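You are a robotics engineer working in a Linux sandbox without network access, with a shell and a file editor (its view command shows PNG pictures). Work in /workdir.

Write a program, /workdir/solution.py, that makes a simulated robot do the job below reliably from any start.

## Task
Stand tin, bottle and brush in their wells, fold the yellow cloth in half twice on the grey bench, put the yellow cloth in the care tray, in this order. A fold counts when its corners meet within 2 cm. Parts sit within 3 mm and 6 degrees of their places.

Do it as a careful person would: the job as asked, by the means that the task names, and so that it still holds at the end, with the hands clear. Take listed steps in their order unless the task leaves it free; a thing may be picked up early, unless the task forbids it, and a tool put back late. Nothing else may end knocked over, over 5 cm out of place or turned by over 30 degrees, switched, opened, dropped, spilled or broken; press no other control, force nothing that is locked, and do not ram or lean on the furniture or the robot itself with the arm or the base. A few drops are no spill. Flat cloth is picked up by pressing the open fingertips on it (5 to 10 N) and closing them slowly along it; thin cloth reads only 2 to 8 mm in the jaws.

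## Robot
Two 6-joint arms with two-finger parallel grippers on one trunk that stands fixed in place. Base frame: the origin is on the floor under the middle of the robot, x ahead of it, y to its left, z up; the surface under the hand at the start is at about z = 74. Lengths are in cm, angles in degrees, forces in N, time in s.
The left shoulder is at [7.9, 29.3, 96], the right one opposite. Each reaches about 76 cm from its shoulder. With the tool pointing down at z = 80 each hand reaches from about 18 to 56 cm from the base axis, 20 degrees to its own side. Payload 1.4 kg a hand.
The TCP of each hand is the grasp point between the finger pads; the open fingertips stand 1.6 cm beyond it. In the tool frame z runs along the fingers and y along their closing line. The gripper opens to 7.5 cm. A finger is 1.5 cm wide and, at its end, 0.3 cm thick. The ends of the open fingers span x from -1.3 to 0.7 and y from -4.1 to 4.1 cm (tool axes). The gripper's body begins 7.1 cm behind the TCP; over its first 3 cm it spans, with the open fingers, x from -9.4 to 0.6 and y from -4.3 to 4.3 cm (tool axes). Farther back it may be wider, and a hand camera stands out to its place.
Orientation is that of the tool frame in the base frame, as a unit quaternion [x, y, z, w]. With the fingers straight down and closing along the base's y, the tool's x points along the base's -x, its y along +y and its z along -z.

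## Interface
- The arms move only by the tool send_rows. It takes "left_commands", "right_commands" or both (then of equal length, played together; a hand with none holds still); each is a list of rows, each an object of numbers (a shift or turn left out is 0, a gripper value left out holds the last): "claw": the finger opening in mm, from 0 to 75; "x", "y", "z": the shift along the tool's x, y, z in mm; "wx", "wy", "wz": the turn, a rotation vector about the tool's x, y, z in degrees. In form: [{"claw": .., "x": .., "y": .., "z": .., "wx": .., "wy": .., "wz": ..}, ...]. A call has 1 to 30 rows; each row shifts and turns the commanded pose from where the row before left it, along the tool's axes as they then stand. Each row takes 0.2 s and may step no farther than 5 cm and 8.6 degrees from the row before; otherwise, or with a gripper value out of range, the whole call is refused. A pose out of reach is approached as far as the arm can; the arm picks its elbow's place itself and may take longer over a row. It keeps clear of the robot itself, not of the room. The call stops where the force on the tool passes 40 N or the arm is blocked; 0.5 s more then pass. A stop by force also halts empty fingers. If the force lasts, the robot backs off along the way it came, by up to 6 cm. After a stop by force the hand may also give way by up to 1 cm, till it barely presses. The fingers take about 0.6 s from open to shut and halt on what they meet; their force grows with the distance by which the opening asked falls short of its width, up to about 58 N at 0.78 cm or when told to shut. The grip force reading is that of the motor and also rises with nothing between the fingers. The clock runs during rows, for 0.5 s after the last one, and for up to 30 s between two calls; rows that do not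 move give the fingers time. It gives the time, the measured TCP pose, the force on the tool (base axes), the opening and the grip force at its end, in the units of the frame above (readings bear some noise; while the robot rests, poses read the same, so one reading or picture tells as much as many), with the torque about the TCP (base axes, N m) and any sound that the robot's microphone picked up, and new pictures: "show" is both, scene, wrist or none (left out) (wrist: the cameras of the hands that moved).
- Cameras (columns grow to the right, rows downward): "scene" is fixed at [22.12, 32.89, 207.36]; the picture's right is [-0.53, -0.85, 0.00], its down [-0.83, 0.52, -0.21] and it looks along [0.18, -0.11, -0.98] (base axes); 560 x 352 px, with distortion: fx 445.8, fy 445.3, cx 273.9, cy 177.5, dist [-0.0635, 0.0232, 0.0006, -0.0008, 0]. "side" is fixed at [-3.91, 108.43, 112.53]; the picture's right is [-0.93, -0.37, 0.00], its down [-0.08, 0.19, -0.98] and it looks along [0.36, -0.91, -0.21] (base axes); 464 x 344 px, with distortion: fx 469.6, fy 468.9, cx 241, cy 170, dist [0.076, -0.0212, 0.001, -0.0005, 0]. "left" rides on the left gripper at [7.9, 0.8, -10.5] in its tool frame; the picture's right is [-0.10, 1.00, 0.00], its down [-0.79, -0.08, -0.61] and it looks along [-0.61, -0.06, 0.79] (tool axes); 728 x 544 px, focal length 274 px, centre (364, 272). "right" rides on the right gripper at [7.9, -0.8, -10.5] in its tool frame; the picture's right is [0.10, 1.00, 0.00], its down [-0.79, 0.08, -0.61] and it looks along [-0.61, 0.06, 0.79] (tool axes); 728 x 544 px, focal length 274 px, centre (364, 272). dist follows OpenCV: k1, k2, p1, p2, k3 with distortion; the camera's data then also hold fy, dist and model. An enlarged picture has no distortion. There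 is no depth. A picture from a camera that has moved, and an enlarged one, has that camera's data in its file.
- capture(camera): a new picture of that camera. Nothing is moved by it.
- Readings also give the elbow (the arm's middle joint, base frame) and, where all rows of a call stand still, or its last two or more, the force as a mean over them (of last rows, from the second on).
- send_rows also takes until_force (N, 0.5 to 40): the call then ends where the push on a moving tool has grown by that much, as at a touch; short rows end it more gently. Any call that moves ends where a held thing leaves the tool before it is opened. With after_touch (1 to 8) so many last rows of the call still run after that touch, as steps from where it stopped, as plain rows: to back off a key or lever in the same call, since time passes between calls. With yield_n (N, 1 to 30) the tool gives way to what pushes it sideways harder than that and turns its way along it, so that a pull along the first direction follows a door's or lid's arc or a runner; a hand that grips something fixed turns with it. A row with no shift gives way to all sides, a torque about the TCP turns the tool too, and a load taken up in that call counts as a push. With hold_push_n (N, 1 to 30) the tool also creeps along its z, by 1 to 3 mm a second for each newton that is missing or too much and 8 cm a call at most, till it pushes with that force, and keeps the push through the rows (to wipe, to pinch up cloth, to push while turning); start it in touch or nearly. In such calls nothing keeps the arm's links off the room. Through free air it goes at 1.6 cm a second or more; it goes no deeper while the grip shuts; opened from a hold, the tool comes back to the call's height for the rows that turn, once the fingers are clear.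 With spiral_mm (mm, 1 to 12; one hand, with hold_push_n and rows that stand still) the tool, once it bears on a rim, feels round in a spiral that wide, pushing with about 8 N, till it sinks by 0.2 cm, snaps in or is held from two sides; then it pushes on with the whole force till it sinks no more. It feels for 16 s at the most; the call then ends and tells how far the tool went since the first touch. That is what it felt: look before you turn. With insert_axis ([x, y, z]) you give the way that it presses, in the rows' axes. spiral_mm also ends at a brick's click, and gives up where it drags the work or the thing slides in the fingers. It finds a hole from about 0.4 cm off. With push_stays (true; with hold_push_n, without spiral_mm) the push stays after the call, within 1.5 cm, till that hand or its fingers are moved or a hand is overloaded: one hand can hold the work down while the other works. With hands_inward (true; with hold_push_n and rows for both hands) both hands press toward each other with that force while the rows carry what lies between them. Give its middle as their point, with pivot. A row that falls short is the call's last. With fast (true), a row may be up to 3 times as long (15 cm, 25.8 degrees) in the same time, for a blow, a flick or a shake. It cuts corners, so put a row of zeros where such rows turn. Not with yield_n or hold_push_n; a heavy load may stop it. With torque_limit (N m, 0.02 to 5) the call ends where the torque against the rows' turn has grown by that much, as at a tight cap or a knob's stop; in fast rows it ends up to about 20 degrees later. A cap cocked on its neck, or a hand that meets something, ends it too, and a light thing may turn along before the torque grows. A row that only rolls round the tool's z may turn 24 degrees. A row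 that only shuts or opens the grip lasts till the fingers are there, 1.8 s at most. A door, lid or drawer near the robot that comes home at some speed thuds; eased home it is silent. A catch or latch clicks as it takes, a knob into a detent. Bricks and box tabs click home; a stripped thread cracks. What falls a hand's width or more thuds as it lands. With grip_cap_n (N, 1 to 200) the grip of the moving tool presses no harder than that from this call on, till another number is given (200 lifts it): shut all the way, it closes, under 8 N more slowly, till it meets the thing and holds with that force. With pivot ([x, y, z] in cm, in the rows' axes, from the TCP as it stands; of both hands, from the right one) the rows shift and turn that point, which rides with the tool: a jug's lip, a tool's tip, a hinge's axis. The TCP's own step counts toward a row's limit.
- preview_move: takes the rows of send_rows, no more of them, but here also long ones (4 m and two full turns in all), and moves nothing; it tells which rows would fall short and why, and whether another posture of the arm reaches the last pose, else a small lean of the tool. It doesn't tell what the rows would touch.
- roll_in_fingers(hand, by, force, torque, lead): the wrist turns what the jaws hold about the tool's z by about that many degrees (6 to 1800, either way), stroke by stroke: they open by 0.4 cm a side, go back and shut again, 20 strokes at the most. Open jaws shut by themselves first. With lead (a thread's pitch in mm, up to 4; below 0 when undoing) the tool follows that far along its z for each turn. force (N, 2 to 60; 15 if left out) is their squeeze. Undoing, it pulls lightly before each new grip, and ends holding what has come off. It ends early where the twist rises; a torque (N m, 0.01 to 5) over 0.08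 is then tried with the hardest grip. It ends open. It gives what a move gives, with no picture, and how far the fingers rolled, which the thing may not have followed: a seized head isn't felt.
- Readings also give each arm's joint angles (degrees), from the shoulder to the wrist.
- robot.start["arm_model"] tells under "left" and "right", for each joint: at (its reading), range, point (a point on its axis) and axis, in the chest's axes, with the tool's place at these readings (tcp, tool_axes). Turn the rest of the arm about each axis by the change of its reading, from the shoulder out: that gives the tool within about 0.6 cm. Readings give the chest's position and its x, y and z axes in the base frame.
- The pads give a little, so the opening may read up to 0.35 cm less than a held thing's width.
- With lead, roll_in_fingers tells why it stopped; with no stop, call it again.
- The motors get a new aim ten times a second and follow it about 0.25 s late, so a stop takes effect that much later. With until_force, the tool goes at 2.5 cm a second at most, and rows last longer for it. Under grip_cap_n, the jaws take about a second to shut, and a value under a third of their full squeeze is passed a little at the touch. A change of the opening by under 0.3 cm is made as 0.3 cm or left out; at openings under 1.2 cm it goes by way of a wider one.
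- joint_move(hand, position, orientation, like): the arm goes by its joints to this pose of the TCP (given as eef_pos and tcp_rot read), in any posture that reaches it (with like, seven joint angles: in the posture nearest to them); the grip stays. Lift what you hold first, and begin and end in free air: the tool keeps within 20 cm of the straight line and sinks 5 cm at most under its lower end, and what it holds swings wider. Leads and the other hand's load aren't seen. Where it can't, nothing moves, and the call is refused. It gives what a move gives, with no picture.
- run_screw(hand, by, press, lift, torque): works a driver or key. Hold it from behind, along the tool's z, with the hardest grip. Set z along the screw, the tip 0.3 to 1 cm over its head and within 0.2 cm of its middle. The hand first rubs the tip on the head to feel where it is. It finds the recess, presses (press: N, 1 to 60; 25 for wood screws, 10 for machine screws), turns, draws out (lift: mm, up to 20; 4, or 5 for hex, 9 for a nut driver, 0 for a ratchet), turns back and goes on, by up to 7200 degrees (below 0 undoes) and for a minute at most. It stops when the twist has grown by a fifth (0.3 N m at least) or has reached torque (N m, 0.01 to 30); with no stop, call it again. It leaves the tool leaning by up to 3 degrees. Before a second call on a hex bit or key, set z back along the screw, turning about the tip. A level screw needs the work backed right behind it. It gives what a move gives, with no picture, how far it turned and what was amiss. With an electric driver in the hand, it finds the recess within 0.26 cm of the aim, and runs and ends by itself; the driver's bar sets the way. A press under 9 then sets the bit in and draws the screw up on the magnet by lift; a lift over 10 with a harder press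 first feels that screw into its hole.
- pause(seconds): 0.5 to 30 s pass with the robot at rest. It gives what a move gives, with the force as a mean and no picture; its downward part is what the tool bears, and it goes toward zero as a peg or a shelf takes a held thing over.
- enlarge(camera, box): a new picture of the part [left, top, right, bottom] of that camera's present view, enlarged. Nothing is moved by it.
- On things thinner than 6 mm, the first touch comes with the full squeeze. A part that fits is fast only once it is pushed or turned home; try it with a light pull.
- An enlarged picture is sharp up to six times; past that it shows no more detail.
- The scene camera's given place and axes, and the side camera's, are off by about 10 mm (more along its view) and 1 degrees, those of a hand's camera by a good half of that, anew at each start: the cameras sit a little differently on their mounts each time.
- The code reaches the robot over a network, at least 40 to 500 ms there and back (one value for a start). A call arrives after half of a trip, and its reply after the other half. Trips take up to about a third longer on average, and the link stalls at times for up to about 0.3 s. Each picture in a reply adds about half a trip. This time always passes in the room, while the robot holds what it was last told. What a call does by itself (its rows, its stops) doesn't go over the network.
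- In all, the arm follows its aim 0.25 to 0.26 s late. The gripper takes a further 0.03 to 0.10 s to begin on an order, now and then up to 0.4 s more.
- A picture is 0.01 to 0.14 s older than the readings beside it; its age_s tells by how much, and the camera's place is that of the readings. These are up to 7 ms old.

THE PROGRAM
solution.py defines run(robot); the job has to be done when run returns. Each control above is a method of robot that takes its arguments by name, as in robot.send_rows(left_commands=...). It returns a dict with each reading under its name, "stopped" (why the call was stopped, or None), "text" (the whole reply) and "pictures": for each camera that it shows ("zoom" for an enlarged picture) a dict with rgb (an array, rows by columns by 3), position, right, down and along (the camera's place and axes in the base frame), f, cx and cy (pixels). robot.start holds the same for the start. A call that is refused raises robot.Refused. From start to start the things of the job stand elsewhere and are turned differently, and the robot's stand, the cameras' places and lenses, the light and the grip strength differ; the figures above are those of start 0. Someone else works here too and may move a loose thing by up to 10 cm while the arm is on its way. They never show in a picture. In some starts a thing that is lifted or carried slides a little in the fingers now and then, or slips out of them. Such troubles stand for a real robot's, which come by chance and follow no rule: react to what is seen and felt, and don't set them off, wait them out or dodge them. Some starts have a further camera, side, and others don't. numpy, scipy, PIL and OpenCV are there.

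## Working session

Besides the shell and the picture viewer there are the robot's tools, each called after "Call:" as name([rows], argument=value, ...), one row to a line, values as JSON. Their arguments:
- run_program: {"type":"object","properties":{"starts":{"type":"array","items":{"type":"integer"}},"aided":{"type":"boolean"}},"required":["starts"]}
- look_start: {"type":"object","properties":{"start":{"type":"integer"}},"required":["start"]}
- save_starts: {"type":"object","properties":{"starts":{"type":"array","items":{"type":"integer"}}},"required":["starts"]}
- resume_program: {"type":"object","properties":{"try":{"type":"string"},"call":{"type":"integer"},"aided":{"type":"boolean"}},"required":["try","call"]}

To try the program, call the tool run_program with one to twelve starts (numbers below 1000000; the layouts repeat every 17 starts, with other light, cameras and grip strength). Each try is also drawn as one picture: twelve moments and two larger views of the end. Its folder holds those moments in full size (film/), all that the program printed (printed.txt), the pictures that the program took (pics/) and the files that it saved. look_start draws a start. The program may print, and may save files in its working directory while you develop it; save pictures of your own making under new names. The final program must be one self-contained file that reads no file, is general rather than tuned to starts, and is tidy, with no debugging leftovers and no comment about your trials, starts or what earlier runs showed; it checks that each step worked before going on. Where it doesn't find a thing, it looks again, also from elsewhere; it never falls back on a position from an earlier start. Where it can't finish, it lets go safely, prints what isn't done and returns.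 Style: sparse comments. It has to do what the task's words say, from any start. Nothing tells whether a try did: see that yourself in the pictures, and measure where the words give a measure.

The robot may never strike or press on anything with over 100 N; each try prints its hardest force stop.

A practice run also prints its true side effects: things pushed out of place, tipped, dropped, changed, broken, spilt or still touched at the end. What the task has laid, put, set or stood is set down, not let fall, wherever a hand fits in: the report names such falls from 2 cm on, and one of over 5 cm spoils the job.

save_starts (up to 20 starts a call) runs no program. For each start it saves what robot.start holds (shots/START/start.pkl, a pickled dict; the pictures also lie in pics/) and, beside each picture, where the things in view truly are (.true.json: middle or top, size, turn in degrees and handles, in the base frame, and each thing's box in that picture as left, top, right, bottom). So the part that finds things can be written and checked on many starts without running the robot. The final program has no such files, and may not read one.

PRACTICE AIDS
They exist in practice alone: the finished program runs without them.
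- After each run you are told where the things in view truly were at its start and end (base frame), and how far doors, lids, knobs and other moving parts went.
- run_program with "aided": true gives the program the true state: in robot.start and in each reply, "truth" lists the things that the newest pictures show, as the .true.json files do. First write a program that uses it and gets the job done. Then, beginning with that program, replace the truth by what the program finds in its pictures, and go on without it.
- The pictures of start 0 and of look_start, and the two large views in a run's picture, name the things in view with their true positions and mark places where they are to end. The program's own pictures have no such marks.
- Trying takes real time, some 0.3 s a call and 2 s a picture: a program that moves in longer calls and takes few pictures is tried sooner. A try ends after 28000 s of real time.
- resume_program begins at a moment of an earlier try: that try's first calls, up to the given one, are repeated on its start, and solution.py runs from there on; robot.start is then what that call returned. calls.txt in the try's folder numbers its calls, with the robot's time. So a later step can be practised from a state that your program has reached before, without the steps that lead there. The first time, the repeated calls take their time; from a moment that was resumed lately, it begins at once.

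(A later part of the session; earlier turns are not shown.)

View /workdir/t.png

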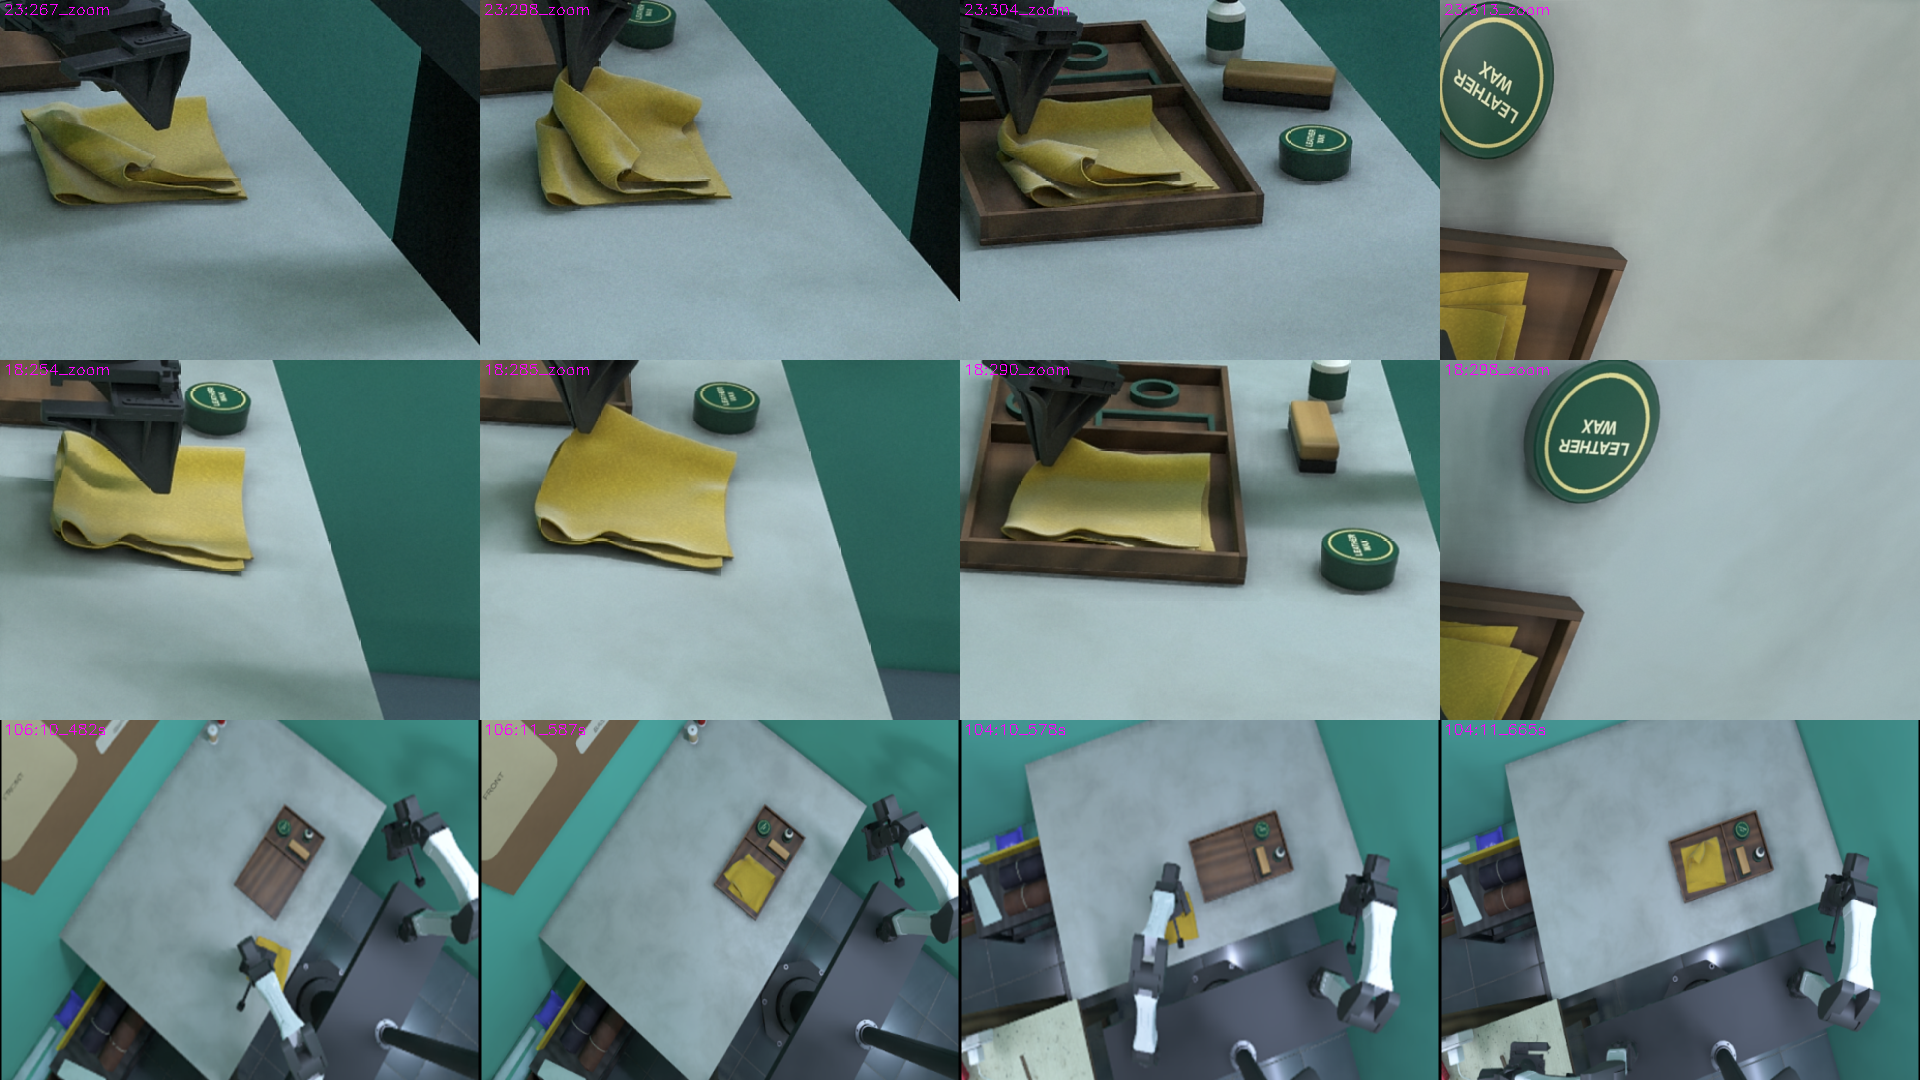

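```bash
cd /workdir; ls; ls src dev bak; wc -l src/*.py; cat src/h_cloth.py
```

```text
__pycache__
bak
dev
insp.py
m_left0.png
m_left1.png
m_right0.png
m_right1.png
m_scene0.png
m_scene1.png
pics
runs
shots
solution.py
src
start0
t.png
t1.png
t2.png
t3.png
bak:
src_a
src_b
src_c
src_d
src_e
src_f
src_g
src_h
src_i
src_j
src_k
src_l
src_m
src_n
src_o
src_p
src_q
src_r
src_s
src_t

dev:
IM.pkl
X.pkl
after.py
after2.py
base.py
build.sh
c1.py
c2.py
cal.pkl
cal2.pkl
cat.py
cl0.py
cl1.py
cl2.py
cl3.py
cl4.py
cl5.py
cl6.py
cl7.py
cl8.py
crop.py
dbg.py
f1.py
f2.py
f3.py
fit0.py
k1.py
k2.py
k3.py
k4.py
ksum.sh
last.py
ld.py
ld2.py
lib0.py
mont.py
nop.py
obs0.pkl
p1.py
p2.py
p3.py
p3sum.sh
pick.py
pnp0.py
psum.sh
r0.py
r1.py
r2.py
r3.py
r4.py
r5.py
s9.py
shot.py
states.py
states.sh
sum.sh
t1.py
t10.py
t11.py
t12.py
t13.py
t14.py
t15.py
t16.py
t17.py
t18.py
t19.py
t2.py
t20.py
t21.py
t22.py
t23.py
t24.py
t25.py
t3.py
t4.py
t5.py
t6.py
t7.py
t8.py
t9.py
t_inner.py
t_steer.py
tile.py
undef.py
v1.py
v2.py
v3.py
v4.py
v5.py
v6.py
v7.py
v8.py
v9.py
w1.py
w2.py
wsum.sh
x1.py
x10.py
x11.py
x12.py
x13.py
x14.py
x15.py
x16.py
x2.py
x3.py
x4.py
x5.py
x6.py
x7.py
x8.py
x9.py
y1.py
y2.py
y3.py
y4.py

src:
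a_geometry.py
b_pictures.py
c_tray.py
d_arm.py
e_rig.py
f_parts.py
g_handling.py
h_cloth.py
i_folding.py
j_job.py
   108 src/a_geometry.py
   161 src/b_pictures.py
    77 src/c_tray.py
   217 src/d_arm.py
   213 src/e_rig.py
   223 src/f_parts.py
   416 src/g_handling.py
    88 src/h_cloth.py
   487 src/i_folding.py
    54 src/j_job.py
  2044 total
# ---------------------------------------------------------------- seeing the cloth and the bench

def outlines(view, mask, blocked, z):
    """The outlines of a mask's patches on a level, largest first, without their blocked parts."""
    mask = cv2.morphologyEx((mask & (view.hidden == 0)).astype(np.uint8), cv2.MORPH_OPEN, np.ones((3, 3), np.uint8))
    contours = cv2.findContours(mask, cv2.RETR_EXTERNAL, cv2.CHAIN_APPROX_NONE)[0]
    blocked = np.pad((view.hidden | blocked)[1:-1, 1:-1], 1, constant_values=1)
    blocked = cv2.dilate(blocked, np.ones((5, 5), np.uint8))
    patches = []
    for contour in sorted(contours, key=cv2.contourArea, reverse=True)[:5]:
        pixels = contour[blocked[contour[:, 0, 1], contour[:, 0, 0]] == 0, 0]
        points = view.on_level(pixels, z)
        points = points[(apply(inverse(view.pose), points)[:, 2] > 0) & (np.abs(points[:, :2] - (45, 15)) < 55).all(1)]
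        if len(points) > 30:
            points[:, 2] = BENCH
            patches.append(points[np.unique(np.rint(points / 0.15), axis=0, return_index=True)[1]])
    return patches


def cloth_patches(view, height=0.15):
    return outlines(view, is_yellow(view.rgb), False, BENCH + height)


def cloth_outline(view, height=0.15):
    return (cloth_patches(view, height) + [np.zeros((0, 3))])[0]


def fit_side(outline, start, end, width):
    """The straight part of an outline near a line, as a point and a direction, or None."""
    middle, along = (start + end) / 2, unit(end - start)
    across = np.cross(UP, along)
    run, off = (outline - middle) @ along, (outline - middle) @ across
    near = (np.abs(run) < norm(end - start) / 2) & (np.abs(off) < width)
    run, off = run[near], off[near]
    if len(run) < 12:
        return None
    slopes, offsets = np.mgrid[-0.3:0.31:0.02, -width:width:0.1].reshape(2, -1)
    votes = np.maximum(1 - ((off - slopes[:, None] * run - offsets[:, None]) / 0.35) ** 2, 0).sum(1)
    best = (votes * (1 - np.abs(slopes))).argmax()
    close = np.abs(off - slopes[best] * run - offsets[best]) < 0.4
    if close.sum() < 12 or np.ptp(run[close]) < 2:
        return None
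    slope, offset = np.polyfit(run[close], off[close], 1)
    return middle + offset * across, unit(along + slope * across)


def crossing(first, second):
    (point, along), (other, way) = first, second
    return point + along * np.cross(other - point, way)[2] / np.cross(along, way)[2]


def bench_edge(view, start, end, width):
    """The bench's edge near a line, as a point and a direction, or None."""
    cloth = cv2.dilate(is_yellow(view.rgb).astype(np.uint8), np.ones((7, 7), np.uint8))
    patches = outlines(view, (view.rgb.min(-1) > 0.52) | (cloth > 0), cloth, BENCH)
    return fit_side(patches[0], start, end, width) if patches else None


def cloth_corner(view, guess, outward, radius, height=0.15):
    """The cloth's outermost corner near a guess, or None."""
    outline = cloth_outline(view, height)
    near = outline[np.linalg.norm(outline - guess, axis=1) < radius]
    if len(near) < 15:
        return None
    corner = near[(near @ outward).argmax()]
    around = outline[np.linalg.norm(outline - corner, axis=1) < 2.5] - corner
    aside = around @ np.cross(UP, outward)
    return corner if aside.min() < -1 and aside.max() > 1 and (around @ outward).max() < 0.2 else None


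class Sheet:
    """A four-sided outline. Its corners are near left, near right, far right and far left, seen along a bearing."""

    def __init__(self, outline, ahead=0.0):
        box = cv2.boxPoints(cv2.minAreaRect(outline[:, :2].astype(np.float32))).astype(float)
        order = np.argsort([(bearing(corner - box.mean(0)) - 90 - ahead) % 360 for corner in box])
        box = np.c_[box, np.full(4, BENCH)][order]
        lines = list(zip(box, np.roll(box, -1, 0)))
        fits = [fit_side(outline, start, end, 2.0) for start, end in lines]
        sides, self.whole = [fit or (start, unit(end - start)) for fit, (start, end) in zip(fits, lines)], all(fits)
        self.corners = a, b, c, d = np.array([crossing(sides[k - 1], sides[k]) for k in range(4)])
        self.middle, self.outline = self.corners.mean(0), outline
        self.length, self.width = norm(b + c - a - d) / 2, norm(c + d - a - b) / 2
        self.right = unit(b + c - a - d)
        self.far = np.cross(UP, self.right)

    def measures(self, length, width, within):
        return self.whole and abs(self.length - length) < within and abs(self.width - width) < within
```

```bash
cd /workdir; cat src/i_folding.py src/j_job.py
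```

```text
# ---------------------------------------------------------------- handling the cloth

AHEAD, LEFT = np.eye(3)[:2]
CLOTH_HELD, TAUT = 0.09, 0.5


class Press:
    """Hands that bear on the bench with a steady force."""

    def __init__(self, rig, poses, force):
        self.rig, self.poses, self.force = rig, dict(poses), force
        rig.move({arm: [shifted(pose, 1.3 * UP)] for arm, pose in poses.items()})
        rig.settle(list(poses), 0.15, 0.5, 3)
        rig.move({arm: [shifted(pose, 0.2 * UP)] for arm, pose in poses.items()}, step=0.5, rest=2)
        self.aims = {arm: arm.aim for arm in poses}
        for _ in range(7):
            if all(abs(force - arm.force[2]) < 1.3 for arm in poses):
                break
            self.adjust(0.0)
            rig.play({arm: [aim] * 3 for arm, aim in self.aims.items()})

    def adjust(self, gain):
        """Corrects the force, and takes out a share of what the fingertips trail behind."""
        for arm, pose in self.poses.items():
            down = np.clip((self.force - arm.force[2]) / 14, -0.3, 0.35)
            # A leaning hand would skid forward as it is pressed down.
            back = -1.6 * down * (arm.force[2] > 2.0) * pose[:3, 2]
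            aside = (back + gain * (tip_of(pose) - tip_of(arm.pose))) * [1, 1, 0]
            self.aims[arm] = shifted(self.aims[arm], aside - down * UP)

    def glide(self, shifts, shares, openings=None):
        aims = {arm: [shifted(self.aims[arm], share * shift) for share in shares] for arm, shift in shifts.items()}
        for arm, shift in shifts.items():
            self.aims[arm], self.poses[arm] = aims[arm][-1], shifted(self.poses[arm], shares[-1] * shift)
        self.rig.play(aims, None if openings is None else dict.fromkeys(aims, openings))

    def follow(self, paths):
        aims = {}
        for arm, path in paths.items():
            lead = self.aims[arm] @ inverse(arm.as_read(self.poses[arm]))
            aims[arm] = [lead @ arm.as_read(pose) for pose in path + path[-1:]]
            self.aims[arm], self.poses[arm] = aims[arm][-1], path[-1]
        self.rig.play(aims)

    def anchor(self):
        self.poses = {arm: tip_pose(tip_of(arm.pose), pose[:3, :3]) for arm, pose in self.poses.items()}

    def shut(self, inward, lead=0.0):
        """Closes the fingers slowly: the inner ones stay, and the outer ones sweep in, led against their friction."""
        self.anchor()
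        self.aims = {arm: shifted(self.aims[arm], lead * way) for arm, way in inward.items()}
        openings = np.arange(max(arm.opening for arm in inward) - 0.35, 1.25, -0.35)
        for first in range(0, len(openings), 5):
            part = list(openings[first:first + 5])
            self.adjust(0.7)
            self.glide({arm: 0.175 * (way - abs(self.poses[arm][2, 1]) * UP) for arm, way in inward.items()},
                       range(1, len(part) + 1), openings=part)
        self.adjust(0.7)
        self.rig.play({arm: [aim] * 4 for arm, aim in self.aims.items()}, dict.fromkeys(inward, [0]), grip_cap_n=200)

    def spread(self, inward, opening):
        """Opens the fingers slowly: the inner ones stay, and the outer ones draw the pinched cloth out flat."""
        self.anchor()
        openings = np.arange(1.3, opening + 0.1, 0.5)
        self.glide({arm: 0.5 * (abs(self.poses[arm][2, 1]) * UP - way) for arm, way in inward.items()},
                   list(openings) + [opening] * 3, list(openings))

    def rise(self, height):
        self.anchor()
        for arm, pose in self.poses.items():
            arm.goal = arm.as_read(pose)
        self.rig.move({arm: [shifted(pose, height * UP)] for arm, pose in self.poses.items()}, step=0.8)


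def hover(rig, poses, height, opening):
    """Brings empty hands above these poses."""
    for arm, pose in poses.items():
        change = change_of(arm.pose[:3, 3], pose @ inverse(arm.pose))
        if norm(change[3:5]) > 12 or norm(change[:3]) > 50:
            if tip_of(arm.pose)[2] < BENCH + 7:
                rig.move({arm: [raised(arm, arm.pose, 9)]})
            rig.jump(arm, raised(arm, pose, max(height, 14)))
    rig.move({arm: [raised(arm, pose, height)] for arm, pose in poses.items()}, opening=opening)


def look_at(rig, arm, points, yaw=0.0, lowest=14, opening=0):
    """Looks down on these points from as close by as shows them all."""
    middle, ahead = on_bench(np.mean(points, 0)), np.r_[heading(yaw), 0]
    inward = unit(on_bench(arm.foot) - middle)
    for height, lean, short, back in itertools.product(range(lowest, 30, 3), range(0, 31, 10), (0, 4, 8, 12), range(0, 21, 2)):
        pose = tip_pose(middle + height * UP - back * ahead + short * inward, pointing(yaw, lean))
        right, down, along = apply(inverse(pose @ arm.camera_on_tool), points).T
        if (np.abs(right) < 1.25 * along).all() and (np.abs(down + 0.35 * along) < 0.6 * along).all() and arm.reaches(pose):
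            hover(rig, {arm: pose}, height, opening)
            return rig.look(arm)
    raise Unfinished("the %s hand cannot look at the cloth" % arm.name)


def see_sheet(rig, arm, middle, length, width, ahead=0.0):
    """Finds the cloth near a place from above, as a sheet of about this size. Further views add what the fingers hide."""
    outline = np.zeros((0, 3))
    for spare, turned, opening in ((3, 0, 0), (3, 0, 7.4), (8, 20, 0), (8, -20, 7.4)):
        corners = np.mgrid[-1:2:2, -1:2:2, 0:1].reshape(3, -1).T * [width / 2 + spare, length / 2 + spare, 0]
        view = look_at(rig, arm, apply(flat(*middle[:2], ahead), corners), ahead + turned, opening=opening)
        outline = np.r_[outline, cloth_outline(view, 0.4)]
        if len(outline):
            sheet = Sheet(outline, ahead)
            if sheet.measures(length, width, 3.0):
                return sheet
            middle = sheet.middle
    raise Unfinished("the cloth was not seen lying as it should")


def find_edge(rig, guess, outward, doubt, yaw):
    """A point on the bench's edge near a guess, seen by the left hand from afar and then from close by."""
    along = np.cross(UP, outward)
    for turned, height in ((0, 14), (15, 20), (-15, 17)):
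        edge = bench_edge(look_at(rig, rig.left, [guess - doubt * outward, guess + doubt * outward], yaw + turned, height),
                          guess - 14 * along, guess + 14 * along, doubt)
        if edge:
            point = edge[0]
            close = bench_edge(look_at(rig, rig.left, [np.maximum(point, (26, 0, 0))], yaw, 5), point - 10 * along, point + 10 * along, 3.5)
            return (close or edge)[0]
    raise Unfinished("the bench's edge was not found")


def find_cloth(rig):
    """The open cloth, from the scene camera or else from the left hand."""
    for arm in rig.arms:
        park(rig, arm)
    for attempt in range(3):
        if attempt < 2:
            view = rig.overview(on_bench([48, 22]), 42 + 15 * attempt)
        else:
            view = look_at(rig, rig.left, [on_bench([20, 22]), on_bench([70, 22])])
        for outline in cloth_patches(view):
            sheet = Sheet(outline)
            if sheet.length > 20 and sheet.measures(sheet.width, sheet.length, 6):
                return sheet
    raise Unfinished("the cloth was not found lying open")


def pressing_path(arm, points, angles):
    """Poses with the fingertips at these points, turned by these angles, that lean least to be in reach."""
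    yaw = arm.toward(points.mean(0)) - angles.mean()
    for lean, turned in itertools.product(range(10, 41, 5), (0, -15, 15)):
        poses = [tip_pose(point, pointing(yaw + turned + angle, lean)) for point, angle in zip(points, angles)]
        if all(arm.reaches(pose, 0.6) for pose in (poses[0], poses[len(poses) // 2], poses[-1])):
            return poses
    return None


def steer_cloth(rig, sheet, middle, angle):
    """Turns the open cloth and slides it toward this middle, between two fingertips that keep it taut."""
    shares = np.linspace(0, 1, 4 * int(max(abs(angle) / 11, norm(middle - sheet.middle) / 3) + 1) + 1)
    # While the cloth lies askew, its corners need more room.
    askew = np.abs(np.sin(2 * np.radians(bearing(sheet.far) + shares * angle)))
    middles = middle + askew[:, None] * np.array([1.5, 3.5, 0])
    middles += (sheet.middle - middles[0]) * (1 - shares[:, None]) ** 1.5
    for radius, apart, spoke in itertools.product((13, 10), (180, 160, 140), (70, 60, 80, 50, 90, 40, 100)):
        paths = {}
        for arm, first in zip(rig.arms, (spoke + 90 - apart / 2, spoke + 90 + apart / 2)):
            spokes = np.c_[heading(first + (shares - 0.5) * angle).T, 0 * shares]
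            paths[arm] = pressing_path(arm, middles + (radius + TAUT * shares[:, None]) * spokes, shares * angle)
        if all(paths.values()):
            break
    else:
        raise Unfinished("the cloth lies out of reach")
    slide_along(rig, paths, 6)


def slide_along(rig, paths, rise, opening=0, force=4):
    """Slides the fingertips along these paths with a light push, and lifts them."""
    poses = {arm: path[0] for arm, path in paths.items()}
    hover(rig, poses, 3, opening)
    press = Press(rig, poses, force)
    for first in range(1, len(paths[rig.left]) + 1, 4):
        press.adjust(0.5)
        press.follow({arm: (path[first:first + 4] + path[-1:] * 3)[:4] for arm, path in paths.items()})
    press.rise(rise)


def square_cloth(rig, middle):
    """Brings the open cloth square to the robot around this middle."""
    for attempt in range(6):
        sheet = find_cloth(rig)
        if abs(bearing(sheet.far)) < 5 + attempt and norm(sheet.middle - middle) < 3 + attempt / 2:
            return sheet
        steer_cloth(rig, sheet, middle, -bearing(sheet.far))
    return find_cloth(rig)


def scoop_pose(arm, edge, inward, yaw, depth, thickness, leans):
    """One fingertip on the bench just outside an edge of the cloth, and the other this deep on the cloth."""
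    middle = on_bench(edge, thickness / 2) + (depth - 0.7) / 2 * inward
    tilt = turn(np.degrees(thickness / (depth + 0.7)) * np.cross(inward, UP))
    for margin, lean in itertools.product((1.0, 0.4), leans):
        pose = tip_pose(middle, tilt @ pointing(yaw, lean))
        if all(arm.reaches(shifted(pose, ahead * inward + height * UP), margin) for ahead in (0, 2) for height in (-0.5, 4)):
            return pose
    raise Unfinished("the cloth is out of the %s arm's reach" % arm.name)


def let_cloth_go(rig, inward, opening=4.0):
    """Opens the outer fingers, which lays the held edge out flat, and lifts the hands."""
    openings = [1.3] + list(np.arange(1.8, opening + 0.1, 0.5))
    widths = openings + openings[-1:] * 3
    rig.play({arm: [shifted(arm.aim, -width / 2 * way) for width in widths] for arm, way in inward.items()},
             dict.fromkeys(inward, openings))
    paths = {}
    for arm, way in inward.items():
        pose = shifted(arm.as_true(arm.goal, arm.errors), -opening / 2 * way)
        arm.goal, paths[arm] = arm.as_read(pose), [raised(arm, shifted(pose, -1.5 * way), 8)]
    rig.move(paths, step=1.0)


# ---------------------------------------------------------------- the first fold

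CORNER_INSET, CORNER_DEPTH = 2.3, 3.7
# How far the cloth's edge ends up beyond the fingers that held it.
HEM = {"left": 3.75, "right": 3.25}


def take_corners(rig, corners):
    """Pinches up the cloth's near corners with hands that face each other. Returns their poses, or None."""
    def scoops():
        across = unit(corners[rig.left] - corners[rig.right])
        inward = np.cross(across, UP)
        return inward, {arm: scoop_pose(arm, corner - arm.side * CORNER_INSET * across, inward, bearing(-arm.side * across),
                                        CORNER_DEPTH, 0.12, (10, 15, 20, 25, 30, 35, 5, 0)) for arm, corner in corners.items()}

    inward, poses = scoops()
    hover(rig, poses, 5, CORNER_DEPTH + 0.7)
    for arm in rig.arms:
        corners[arm] = cloth_corner(rig.look(arm), corners[arm], unit(arm.side * np.cross(UP, inward) - inward), 5)
        if corners[arm] is None:
            return None
    inward, poses = scoops()
    press = Press(rig, poses, 7)
    press.shut(dict.fromkeys(rig.arms, inward))
    press.rise(4)
    if min(arm.opening for arm in rig.arms) > CLOTH_HELD:
        return press.poses
    rig.move({arm: [shifted(pose, 1.2 * UP)] for arm, pose in press.poses.items()})
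    let_cloth_go(rig, dict.fromkeys(rig.arms, inward))
    return None


def lay_in_two(rig, poses, place, size):
    """Lets the cloth hang, lays its lower half from this place on, and brings the held half back over it.

    Returns the middle of the strip, or None if the cloth had to be laid out open again.
    """
    line = tip_of(poses[rig.left]) - tip_of(poses[rig.right])
    span, drop = norm(line[:2]), size - CORNER_DEPTH + 0.7
    rotations = {arm: turn([0, 0, 90 - bearing(line)]) @ pose[:3, :3] for arm, pose in poses.items()}

    def follow(way, path, **options):
        rig.move({arm: [carried(arm, rotations[arm], points[arm] + out * way + height * UP) for out, height in path]
                  for arm in rig.arms}, **options)

    points = {arm: place + arm.side * span / 2 * LEFT for arm in rig.arms}
    rig.move({arm: [raised(arm, shifted(pose, 5 * AHEAD), 15)] for arm, pose in poses.items()}, step=1.5, rest=0)
    follow(AHEAD, [(6, 26), (0, drop + 2.5)], step=1.5, rest=6)
    follow(AHEAD, [(2, drop - 0.2), (6.5, drop - 3), (17.5, drop - 13.5)], step=1.2, rest=0)
    corners = {arm: place + arm.side * size / 2 * LEFT for arm in rig.arms}
    way, seen = AHEAD, set()
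    for stop, radius in (((10, 10.5), 7), ((5, 6.8), 3)):
        follow(way, [stop], step=1.0)
        for arm in rig.arms:
            corner = cloth_corner(rig.look(arm), corners[arm], unit(arm.side * LEFT - AHEAD), radius if arm in seen else 7)
            if corner is not None:
                corners[arm] = corner
                seen.add(arm)
        across, middle = unit(corners[rig.left] - corners[rig.right]), sum(corners.values()) / 2
        way = np.cross(across, UP)
        points = {arm: middle + (arm.side * (span + 0.3) / 2 + 0.4) * across + HEM[arm.name] * way for arm in rig.arms}
    if len(seen) < 2 or min(arm.opening for arm in rig.arms) < CLOTH_HELD:
        follow(AHEAD, [(15, 11), (drop - 5, 4), (drop - 2.5, 1.8)], step=1.2)
        let_cloth_go(rig, dict.fromkeys(rig.arms, -AHEAD))
        return None
    follow(way, [(2.5, 4.7), (0.5, 3.6), (0, 3.0)], step=1.0)
    rig.settle(rig.arms, 0.15, 1.0, 2)
    let_cloth_go(rig, dict.fromkeys(rig.arms, way), CORNER_DEPTH + 0.3)
    return middle + size / 4 * way


def fold_once(rig, place):
    """Folds the open cloth so that its edges meet at this place. Returns the strip."""
    for attempt in range(4):
        sheet = square_cloth(rig, place + 15 * AHEAD)
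        size = max(sheet.length, sheet.width)
        poses = take_corners(rig, dict(zip(rig.arms, sheet.corners)))
        middle = None if poses is None else lay_in_two(rig, poses, place, size)
        if middle is not None:
            park(rig, rig.right)
            return see_sheet(rig, rig.left, middle, size, size / 2)
    raise Unfinished("the cloth could not be folded once")


# ---------------------------------------------------------------- the second fold

STRIP_BEARING, END_INSET, END_DEPTH, END_HEM = 12, 7.2, 4.2, 2.95


def pat(rig, arm, points):
    """Presses wrinkles flat at these points with the shut fingertips."""
    poses = [carried(arm, pointing(arm.toward(point)), on_bench(point, 0.25)) for point in points]
    hover(rig, {arm: poses[0]}, 4, 0)
    for pose in poses:
        rig.move({arm: [shifted(pose, 2.5 * UP)]})
        rig.settle([arm], 0.25, 1.0, 1)
        rig.move({arm: [shifted(pose, height * UP) for height in (-0.6, -0.6, -0.6, 2.5)]}, step=0.7, rest=0)
    rig.move({arm: [shifted(poses[-1], 6 * UP)]}, rest=0)


def turning_places(sheet, middle, angle):
    """The shares and places of a sheet that turns by this angle, going ahead early and sideways late to this middle."""
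    shares = np.linspace(0, 1, 4 * int(max(abs(angle) / 11, norm(middle - sheet.middle) / 3) + 1) + 1)
    shifts = (middle - sheet.middle)[:2] * np.c_[1 - (1 - shares) ** 2, shares ** 2]
    return [(share, flat(*sheet.middle[:2] + shift, bearing(sheet.far) + share * angle)) for share, shift in zip(shares, shifts)]


def turn_strip(rig, strip, middle, angle):
    """Turns the strip clockwise and slides it to this middle, with a fingertip near each end."""
    paths = {arm: [carried(arm, pointing(yaw + part * share * angle, 25), apply(place, [ahead, arm.side * (11.5 + TAUT * share), 0]))
                   for share, place in turning_places(strip, middle, angle)]
             for arm, ahead, yaw, part in ((rig.left, 1.5, 20, 0.8), (rig.right, -1.5, 95, 0.5))}
    slide_along(rig, paths, 2)
    rig.move({rig.right: [shifted(rig.right.pose, 6 * UP - 12 * LEFT)]}, rest=0)


def take_end(rig, strip):
    """Pinches up the middle of the strip's near end with the left hand. Returns the hand's pose, or None."""
    arm, way, edge = rig.left, strip.far, strip.corners[0] + END_INSET * strip.right

    def scoop():
        return scoop_pose(arm, edge, way, bearing(strip.right), END_DEPTH, 0.25, (15, 10, 20, 5, 25, 0, 30, 35))

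    for aside, height in ((0, 5), (2, 7)):
        hover(rig, {arm: shifted(scoop(), -aside * strip.right)}, height, END_DEPTH + 0.7)
        view = rig.look(arm)
        corner = cloth_corner(view, strip.corners[0], -unit(strip.right + way), 5)
        side = fit_side(cloth_outline(view), edge - 4 * strip.right, edge + 3 * strip.right, 2.5)
        if corner is not None and side is not None:
            break
    else:
        return None
    edge = crossing(side, (corner + END_INSET * strip.right, way))
    press = Press(rig, {arm: scoop()}, 11)
    press.shut({arm: way})
    press.rise(4)
    if arm.opening > CLOTH_HELD:
        return press.poses[arm]
    let_cloth_go(rig, {arm: way})
    return None


def fold_over(rig, pose, strip, nearest):
    """Draws the strip back by its held end, and lays that end on the other. Returns the open corner, or None."""
    arm, way, across = rig.left, strip.far, -strip.right
    corner, radius = strip.corners[3] - (max(tip_of(pose)[0] - nearest, 0) / way[0] + 1.0) * way, 9

    def follow(path, **options):
        rig.move({arm: [carried(arm, turn(roll * across) @ pose[:3, :3], corner - END_INSET * across - short * way + height * UP)
                        for short, height, roll in path]}, **options)

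    follow([(strip.width - END_DEPTH - 1.2, 6, 0), (17, 7.5, 6)], step=1.2, rest=0)
    for stop in ((12, 7.5, 14), (END_HEM + 3.5, 5.5, 20)):
        follow([stop], step=1.0)
        seen = cloth_corner(rig.look(arm), corner, unit(across + way), radius)
        if seen is not None:
            corner, radius = seen, 3
    if arm.opening < CLOTH_HELD:
        return None
    follow([(END_HEM + 1.2, 3.0, 20), (END_HEM, 2.0, 20)], step=1.0)
    rig.settle([arm], 0.15, 1.0, 2)
    rig.grip([arm], [1.3, 1.8, 1.8])
    follow([(END_HEM - 1.3, 2.0, 0)], step=1.0, opening=3.5, rest=4)
    # The inner finger tips the standing hem over as it leaves.
    follow([(0, 1.1, 0), (-2, 1.1, 0), (-2.5, 6, 0)], step=0.7)
    return corner


def smooth_hem(rig, point, way):
    """Pins the stack at this point with one finger, and strokes the hem flat with the other."""
    arm = rig.left
    pose = carried(arm, turn(-3 * np.cross(UP, way)) @ pointing(bearing(way) - 90, 15), on_bench(point, 0.4))
    hover(rig, {arm: pose}, 4, 0)
    press = Press(rig, {arm: pose}, 5)
    press.spread({arm: -way}, 6.0)
    press.rise(5)


def fold_again(rig, strip, place):
    """Turns the strip to point ahead from this place, and folds it in half. Returns the stack."""
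    length, width = strip.length, strip.width
    pat(rig, rig.left, [strip.corners[k] + 2.3 * strip.far + aside * strip.right for k, aside in ((1, -2), (0, 2))])
    middle = place + 16.5 * np.r_[heading(STRIP_BEARING), 0]
    turn_strip(rig, strip, middle, STRIP_BEARING - 90 - bearing(strip.far))
    park(rig, rig.right)
    for attempt in range(4):
        strip = Sheet(see_sheet(rig, rig.left, middle, length, width, STRIP_BEARING - 90).outline, STRIP_BEARING)
        pose = take_end(rig, strip)
        corner = None if pose is None else fold_over(rig, pose, strip, max(place[0] - 10.5, 21))
        if corner is not None:
            smooth_hem(rig, corner + 2.5 * strip.right - 4.0 * strip.far, strip.far)
            return see_sheet(rig, rig.left, corner + width / 2 * (strip.right - strip.far), width, length / 2, STRIP_BEARING)
        middle = strip.middle
    raise Unfinished("the cloth could not be folded a second time")


# ---------------------------------------------------------------- laying the cloth in the tray

TIP_DEPTH = 4.5


def turn_stack(rig, stack, middle, angle):
    """Turns the stack under the open fingertips of the left hand, and slides it to this middle."""
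    arm, places = rig.left, turning_places(stack, middle, angle)
    yaw = arm.toward(middle) - angle / 2
    for lean in range(0, 31, 5):
        path = [tip_pose(apply(place, 0.5 * UP), pointing(yaw + share * angle, lean)) for share, place in places]
        if all(arm.reaches(pose, 0.6) for pose in path):
            return slide_along(rig, {arm: path}, 4, 7.4, 6)
    raise Unfinished("the folded cloth lies out of reach")


def take_tip(rig, arm, stack):
    """Pinches up the stack's far right corner. Returns whether it is held."""
    corner, inward = stack.corners[2], -unit(stack.right + stack.far)

    def scoop():
        return scoop_pose(arm, corner, inward, bearing(inward) - 90, TIP_DEPTH, 0.3, range(0, 41, 5))

    hover(rig, {arm: scoop()}, 6, TIP_DEPTH + 0.7)
    rig.settle([arm], 0.2, 0.7, 2)
    outline = cloth_outline(rig.look(arm), 0.4)
    near = outline[np.linalg.norm(outline - corner, axis=1) < 3.5]
    if len(near) > 15:
        corner = corner + ((near - corner) @ inward).min() * inward
    press = Press(rig, {arm: scoop()}, 11)
    press.shut({arm: inward}, 0.7)
    press.rise(2.5)
    if arm.opening < CLOTH_HELD:
        let_cloth_go(rig, {arm: inward})
        return False
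    return True


def lay_in_tray(rig, stack, place):
    """Tows the stack over the rim by the corner that ties its halves together, and lays it down in the bay."""
    arm, size = rig.right, (stack.length + stack.width) / 2
    turn_stack(rig, stack, place, -bearing(stack.far))
    find_tray_again(rig)
    for attempt in range(3):
        stack = see_sheet(rig, arm, place, size, size)
        if take_tip(rig, arm, stack):
            break
    else:
        raise Unfinished("the folded cloth could not be picked up")
    change = rig.tray @ flat(*CLOTH_BAY, 0, 0) @ inverse(flat(*stack.middle[:2], bearing(stack.far)))
    end = apply(change, on_bench(tip_of(arm.pose))) + rig.tray[:3, :3] @ [-0.4, -1.3, TRAY_FLOOR]
    rotation, way = change[:3, :3] @ pointing(bearing(arm.pose[:3, 1]) - 90, 10), unit(rig.tray[:3, 0] - rig.tray[:3, 1])
    rig.move({arm: [raised(arm, shifted(arm.pose, 0.5 * way), 4.5)]}, step=1.0, rest=0)
    rig.move({arm: [carried(arm, rotation, end - back * turn([0, 0, 15]) @ way + height * UP)
                    for back, height in ((13, 4.5), (4, 4.2), (1.5, 3.2), (0, 1.8))]}, step=1.2)
    rig.settle([arm], 0.2, 1.0, 2)
    rig.grip([arm], [1.5, 2.5, 3, 3])
    rig.move({arm: [raised(arm, shifted(arm.pose, 0.5 * way), 14)]}, step=1.2)


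def is_in_tray(rig):
    middle = apply(rig.tray, np.r_[CLOTH_BAY, 0])
    view = look_at(rig, rig.right, apply(flat(*middle[:2]), np.mgrid[-11:12:22, -11:12:22, 0:1].reshape(3, -1).T))
    tray = tray_in(rig, view, rim_edges)
    outline = apply(inverse(rig.tray if tray is None else tray), cloth_outline(view, 1.2))
    return len(outline) > 100 and (np.abs(outline[:, :2] - CLOTH_BAY) < 11).all()


def free_corner(rig):
    """The near right corner of the free part of the bench, between its edge and the tray."""
    near = find_edge(rig, on_bench([27, 22]), -AHEAD, 12, -70)[0]
    rim = apply(rig.tray, rectangle(TRAY_HALF, 2)[0] @ np.eye(3)[:2])[:, 1].max()
    return on_bench([max(near, 26), max(rim, -7)])


# ---------------------------------------------------------------- the job

STEPS = ["stand the tin in its well", "stand the bottle in its well", "stand the brush in its well",
         "fold the cloth once", "fold the cloth a second time", "put the cloth in the tray"]


def work(rig):
    """Does the steps in their order, and yields after each."""
    locate_tray(rig)
    for arm in rig.arms:
        survey(rig, arm)
    for part in rig.parts:
        stand_in_well(rig, part)
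        yield
    rise_clear(rig, rig.right)
    park(rig, rig.right)
    corner = free_corner(rig)
    strip = fold_once(rig, corner + [5, 19, 0])
    yield
    stack = fold_again(rig, strip, corner + [3, 11.5, 0])
    yield
    lay_in_tray(rig, stack, corner + [13, 12, 0])
    if not is_in_tray(rig):
        raise Unfinished("the cloth does not lie within the tray")
    yield


def withdraw(rig):
    """Sets down whatever a hand still holds, and takes the hands clear."""
    for arm in rig.arms:
        if arm.squeezing and arm.opening > CLOTH_HELD:
            point = on_bench(tip_of(arm.pose))
            point[1] = min(point[1], 30)
            height = tip_of(arm.pose)[2] - BENCH
            rig.move({arm: [carried(arm, arm.pose[:3, :3], point + z * UP) for z in (height, 1.2)]}, step=0.5, until_force=8)
            rig.grip([arm], [arm.opening + 1.5] * 4)
        if tip_of(arm.pose)[2] < BENCH + SAFE_HEIGHT:
            rig.move({arm: [raised(arm, arm.pose, SAFE_HEIGHT + 2)]}, step=1.2)
        park(rig, arm)


def run(robot):
    rig, done = Rig(robot), 0
    try:
        for _ in work(rig):
            done += 1
    except (Unfinished, robot.Refused) as reason:
        print("Not done: %s (%s)." % (", ".join(STEPS[done:]), reason))
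    else:
        print("All steps are done.")
    try:
        withdraw(rig)
    except (Unfinished, robot.Refused) as reason:
        print("The hands could not be taken clear (%s)." % reason)
```

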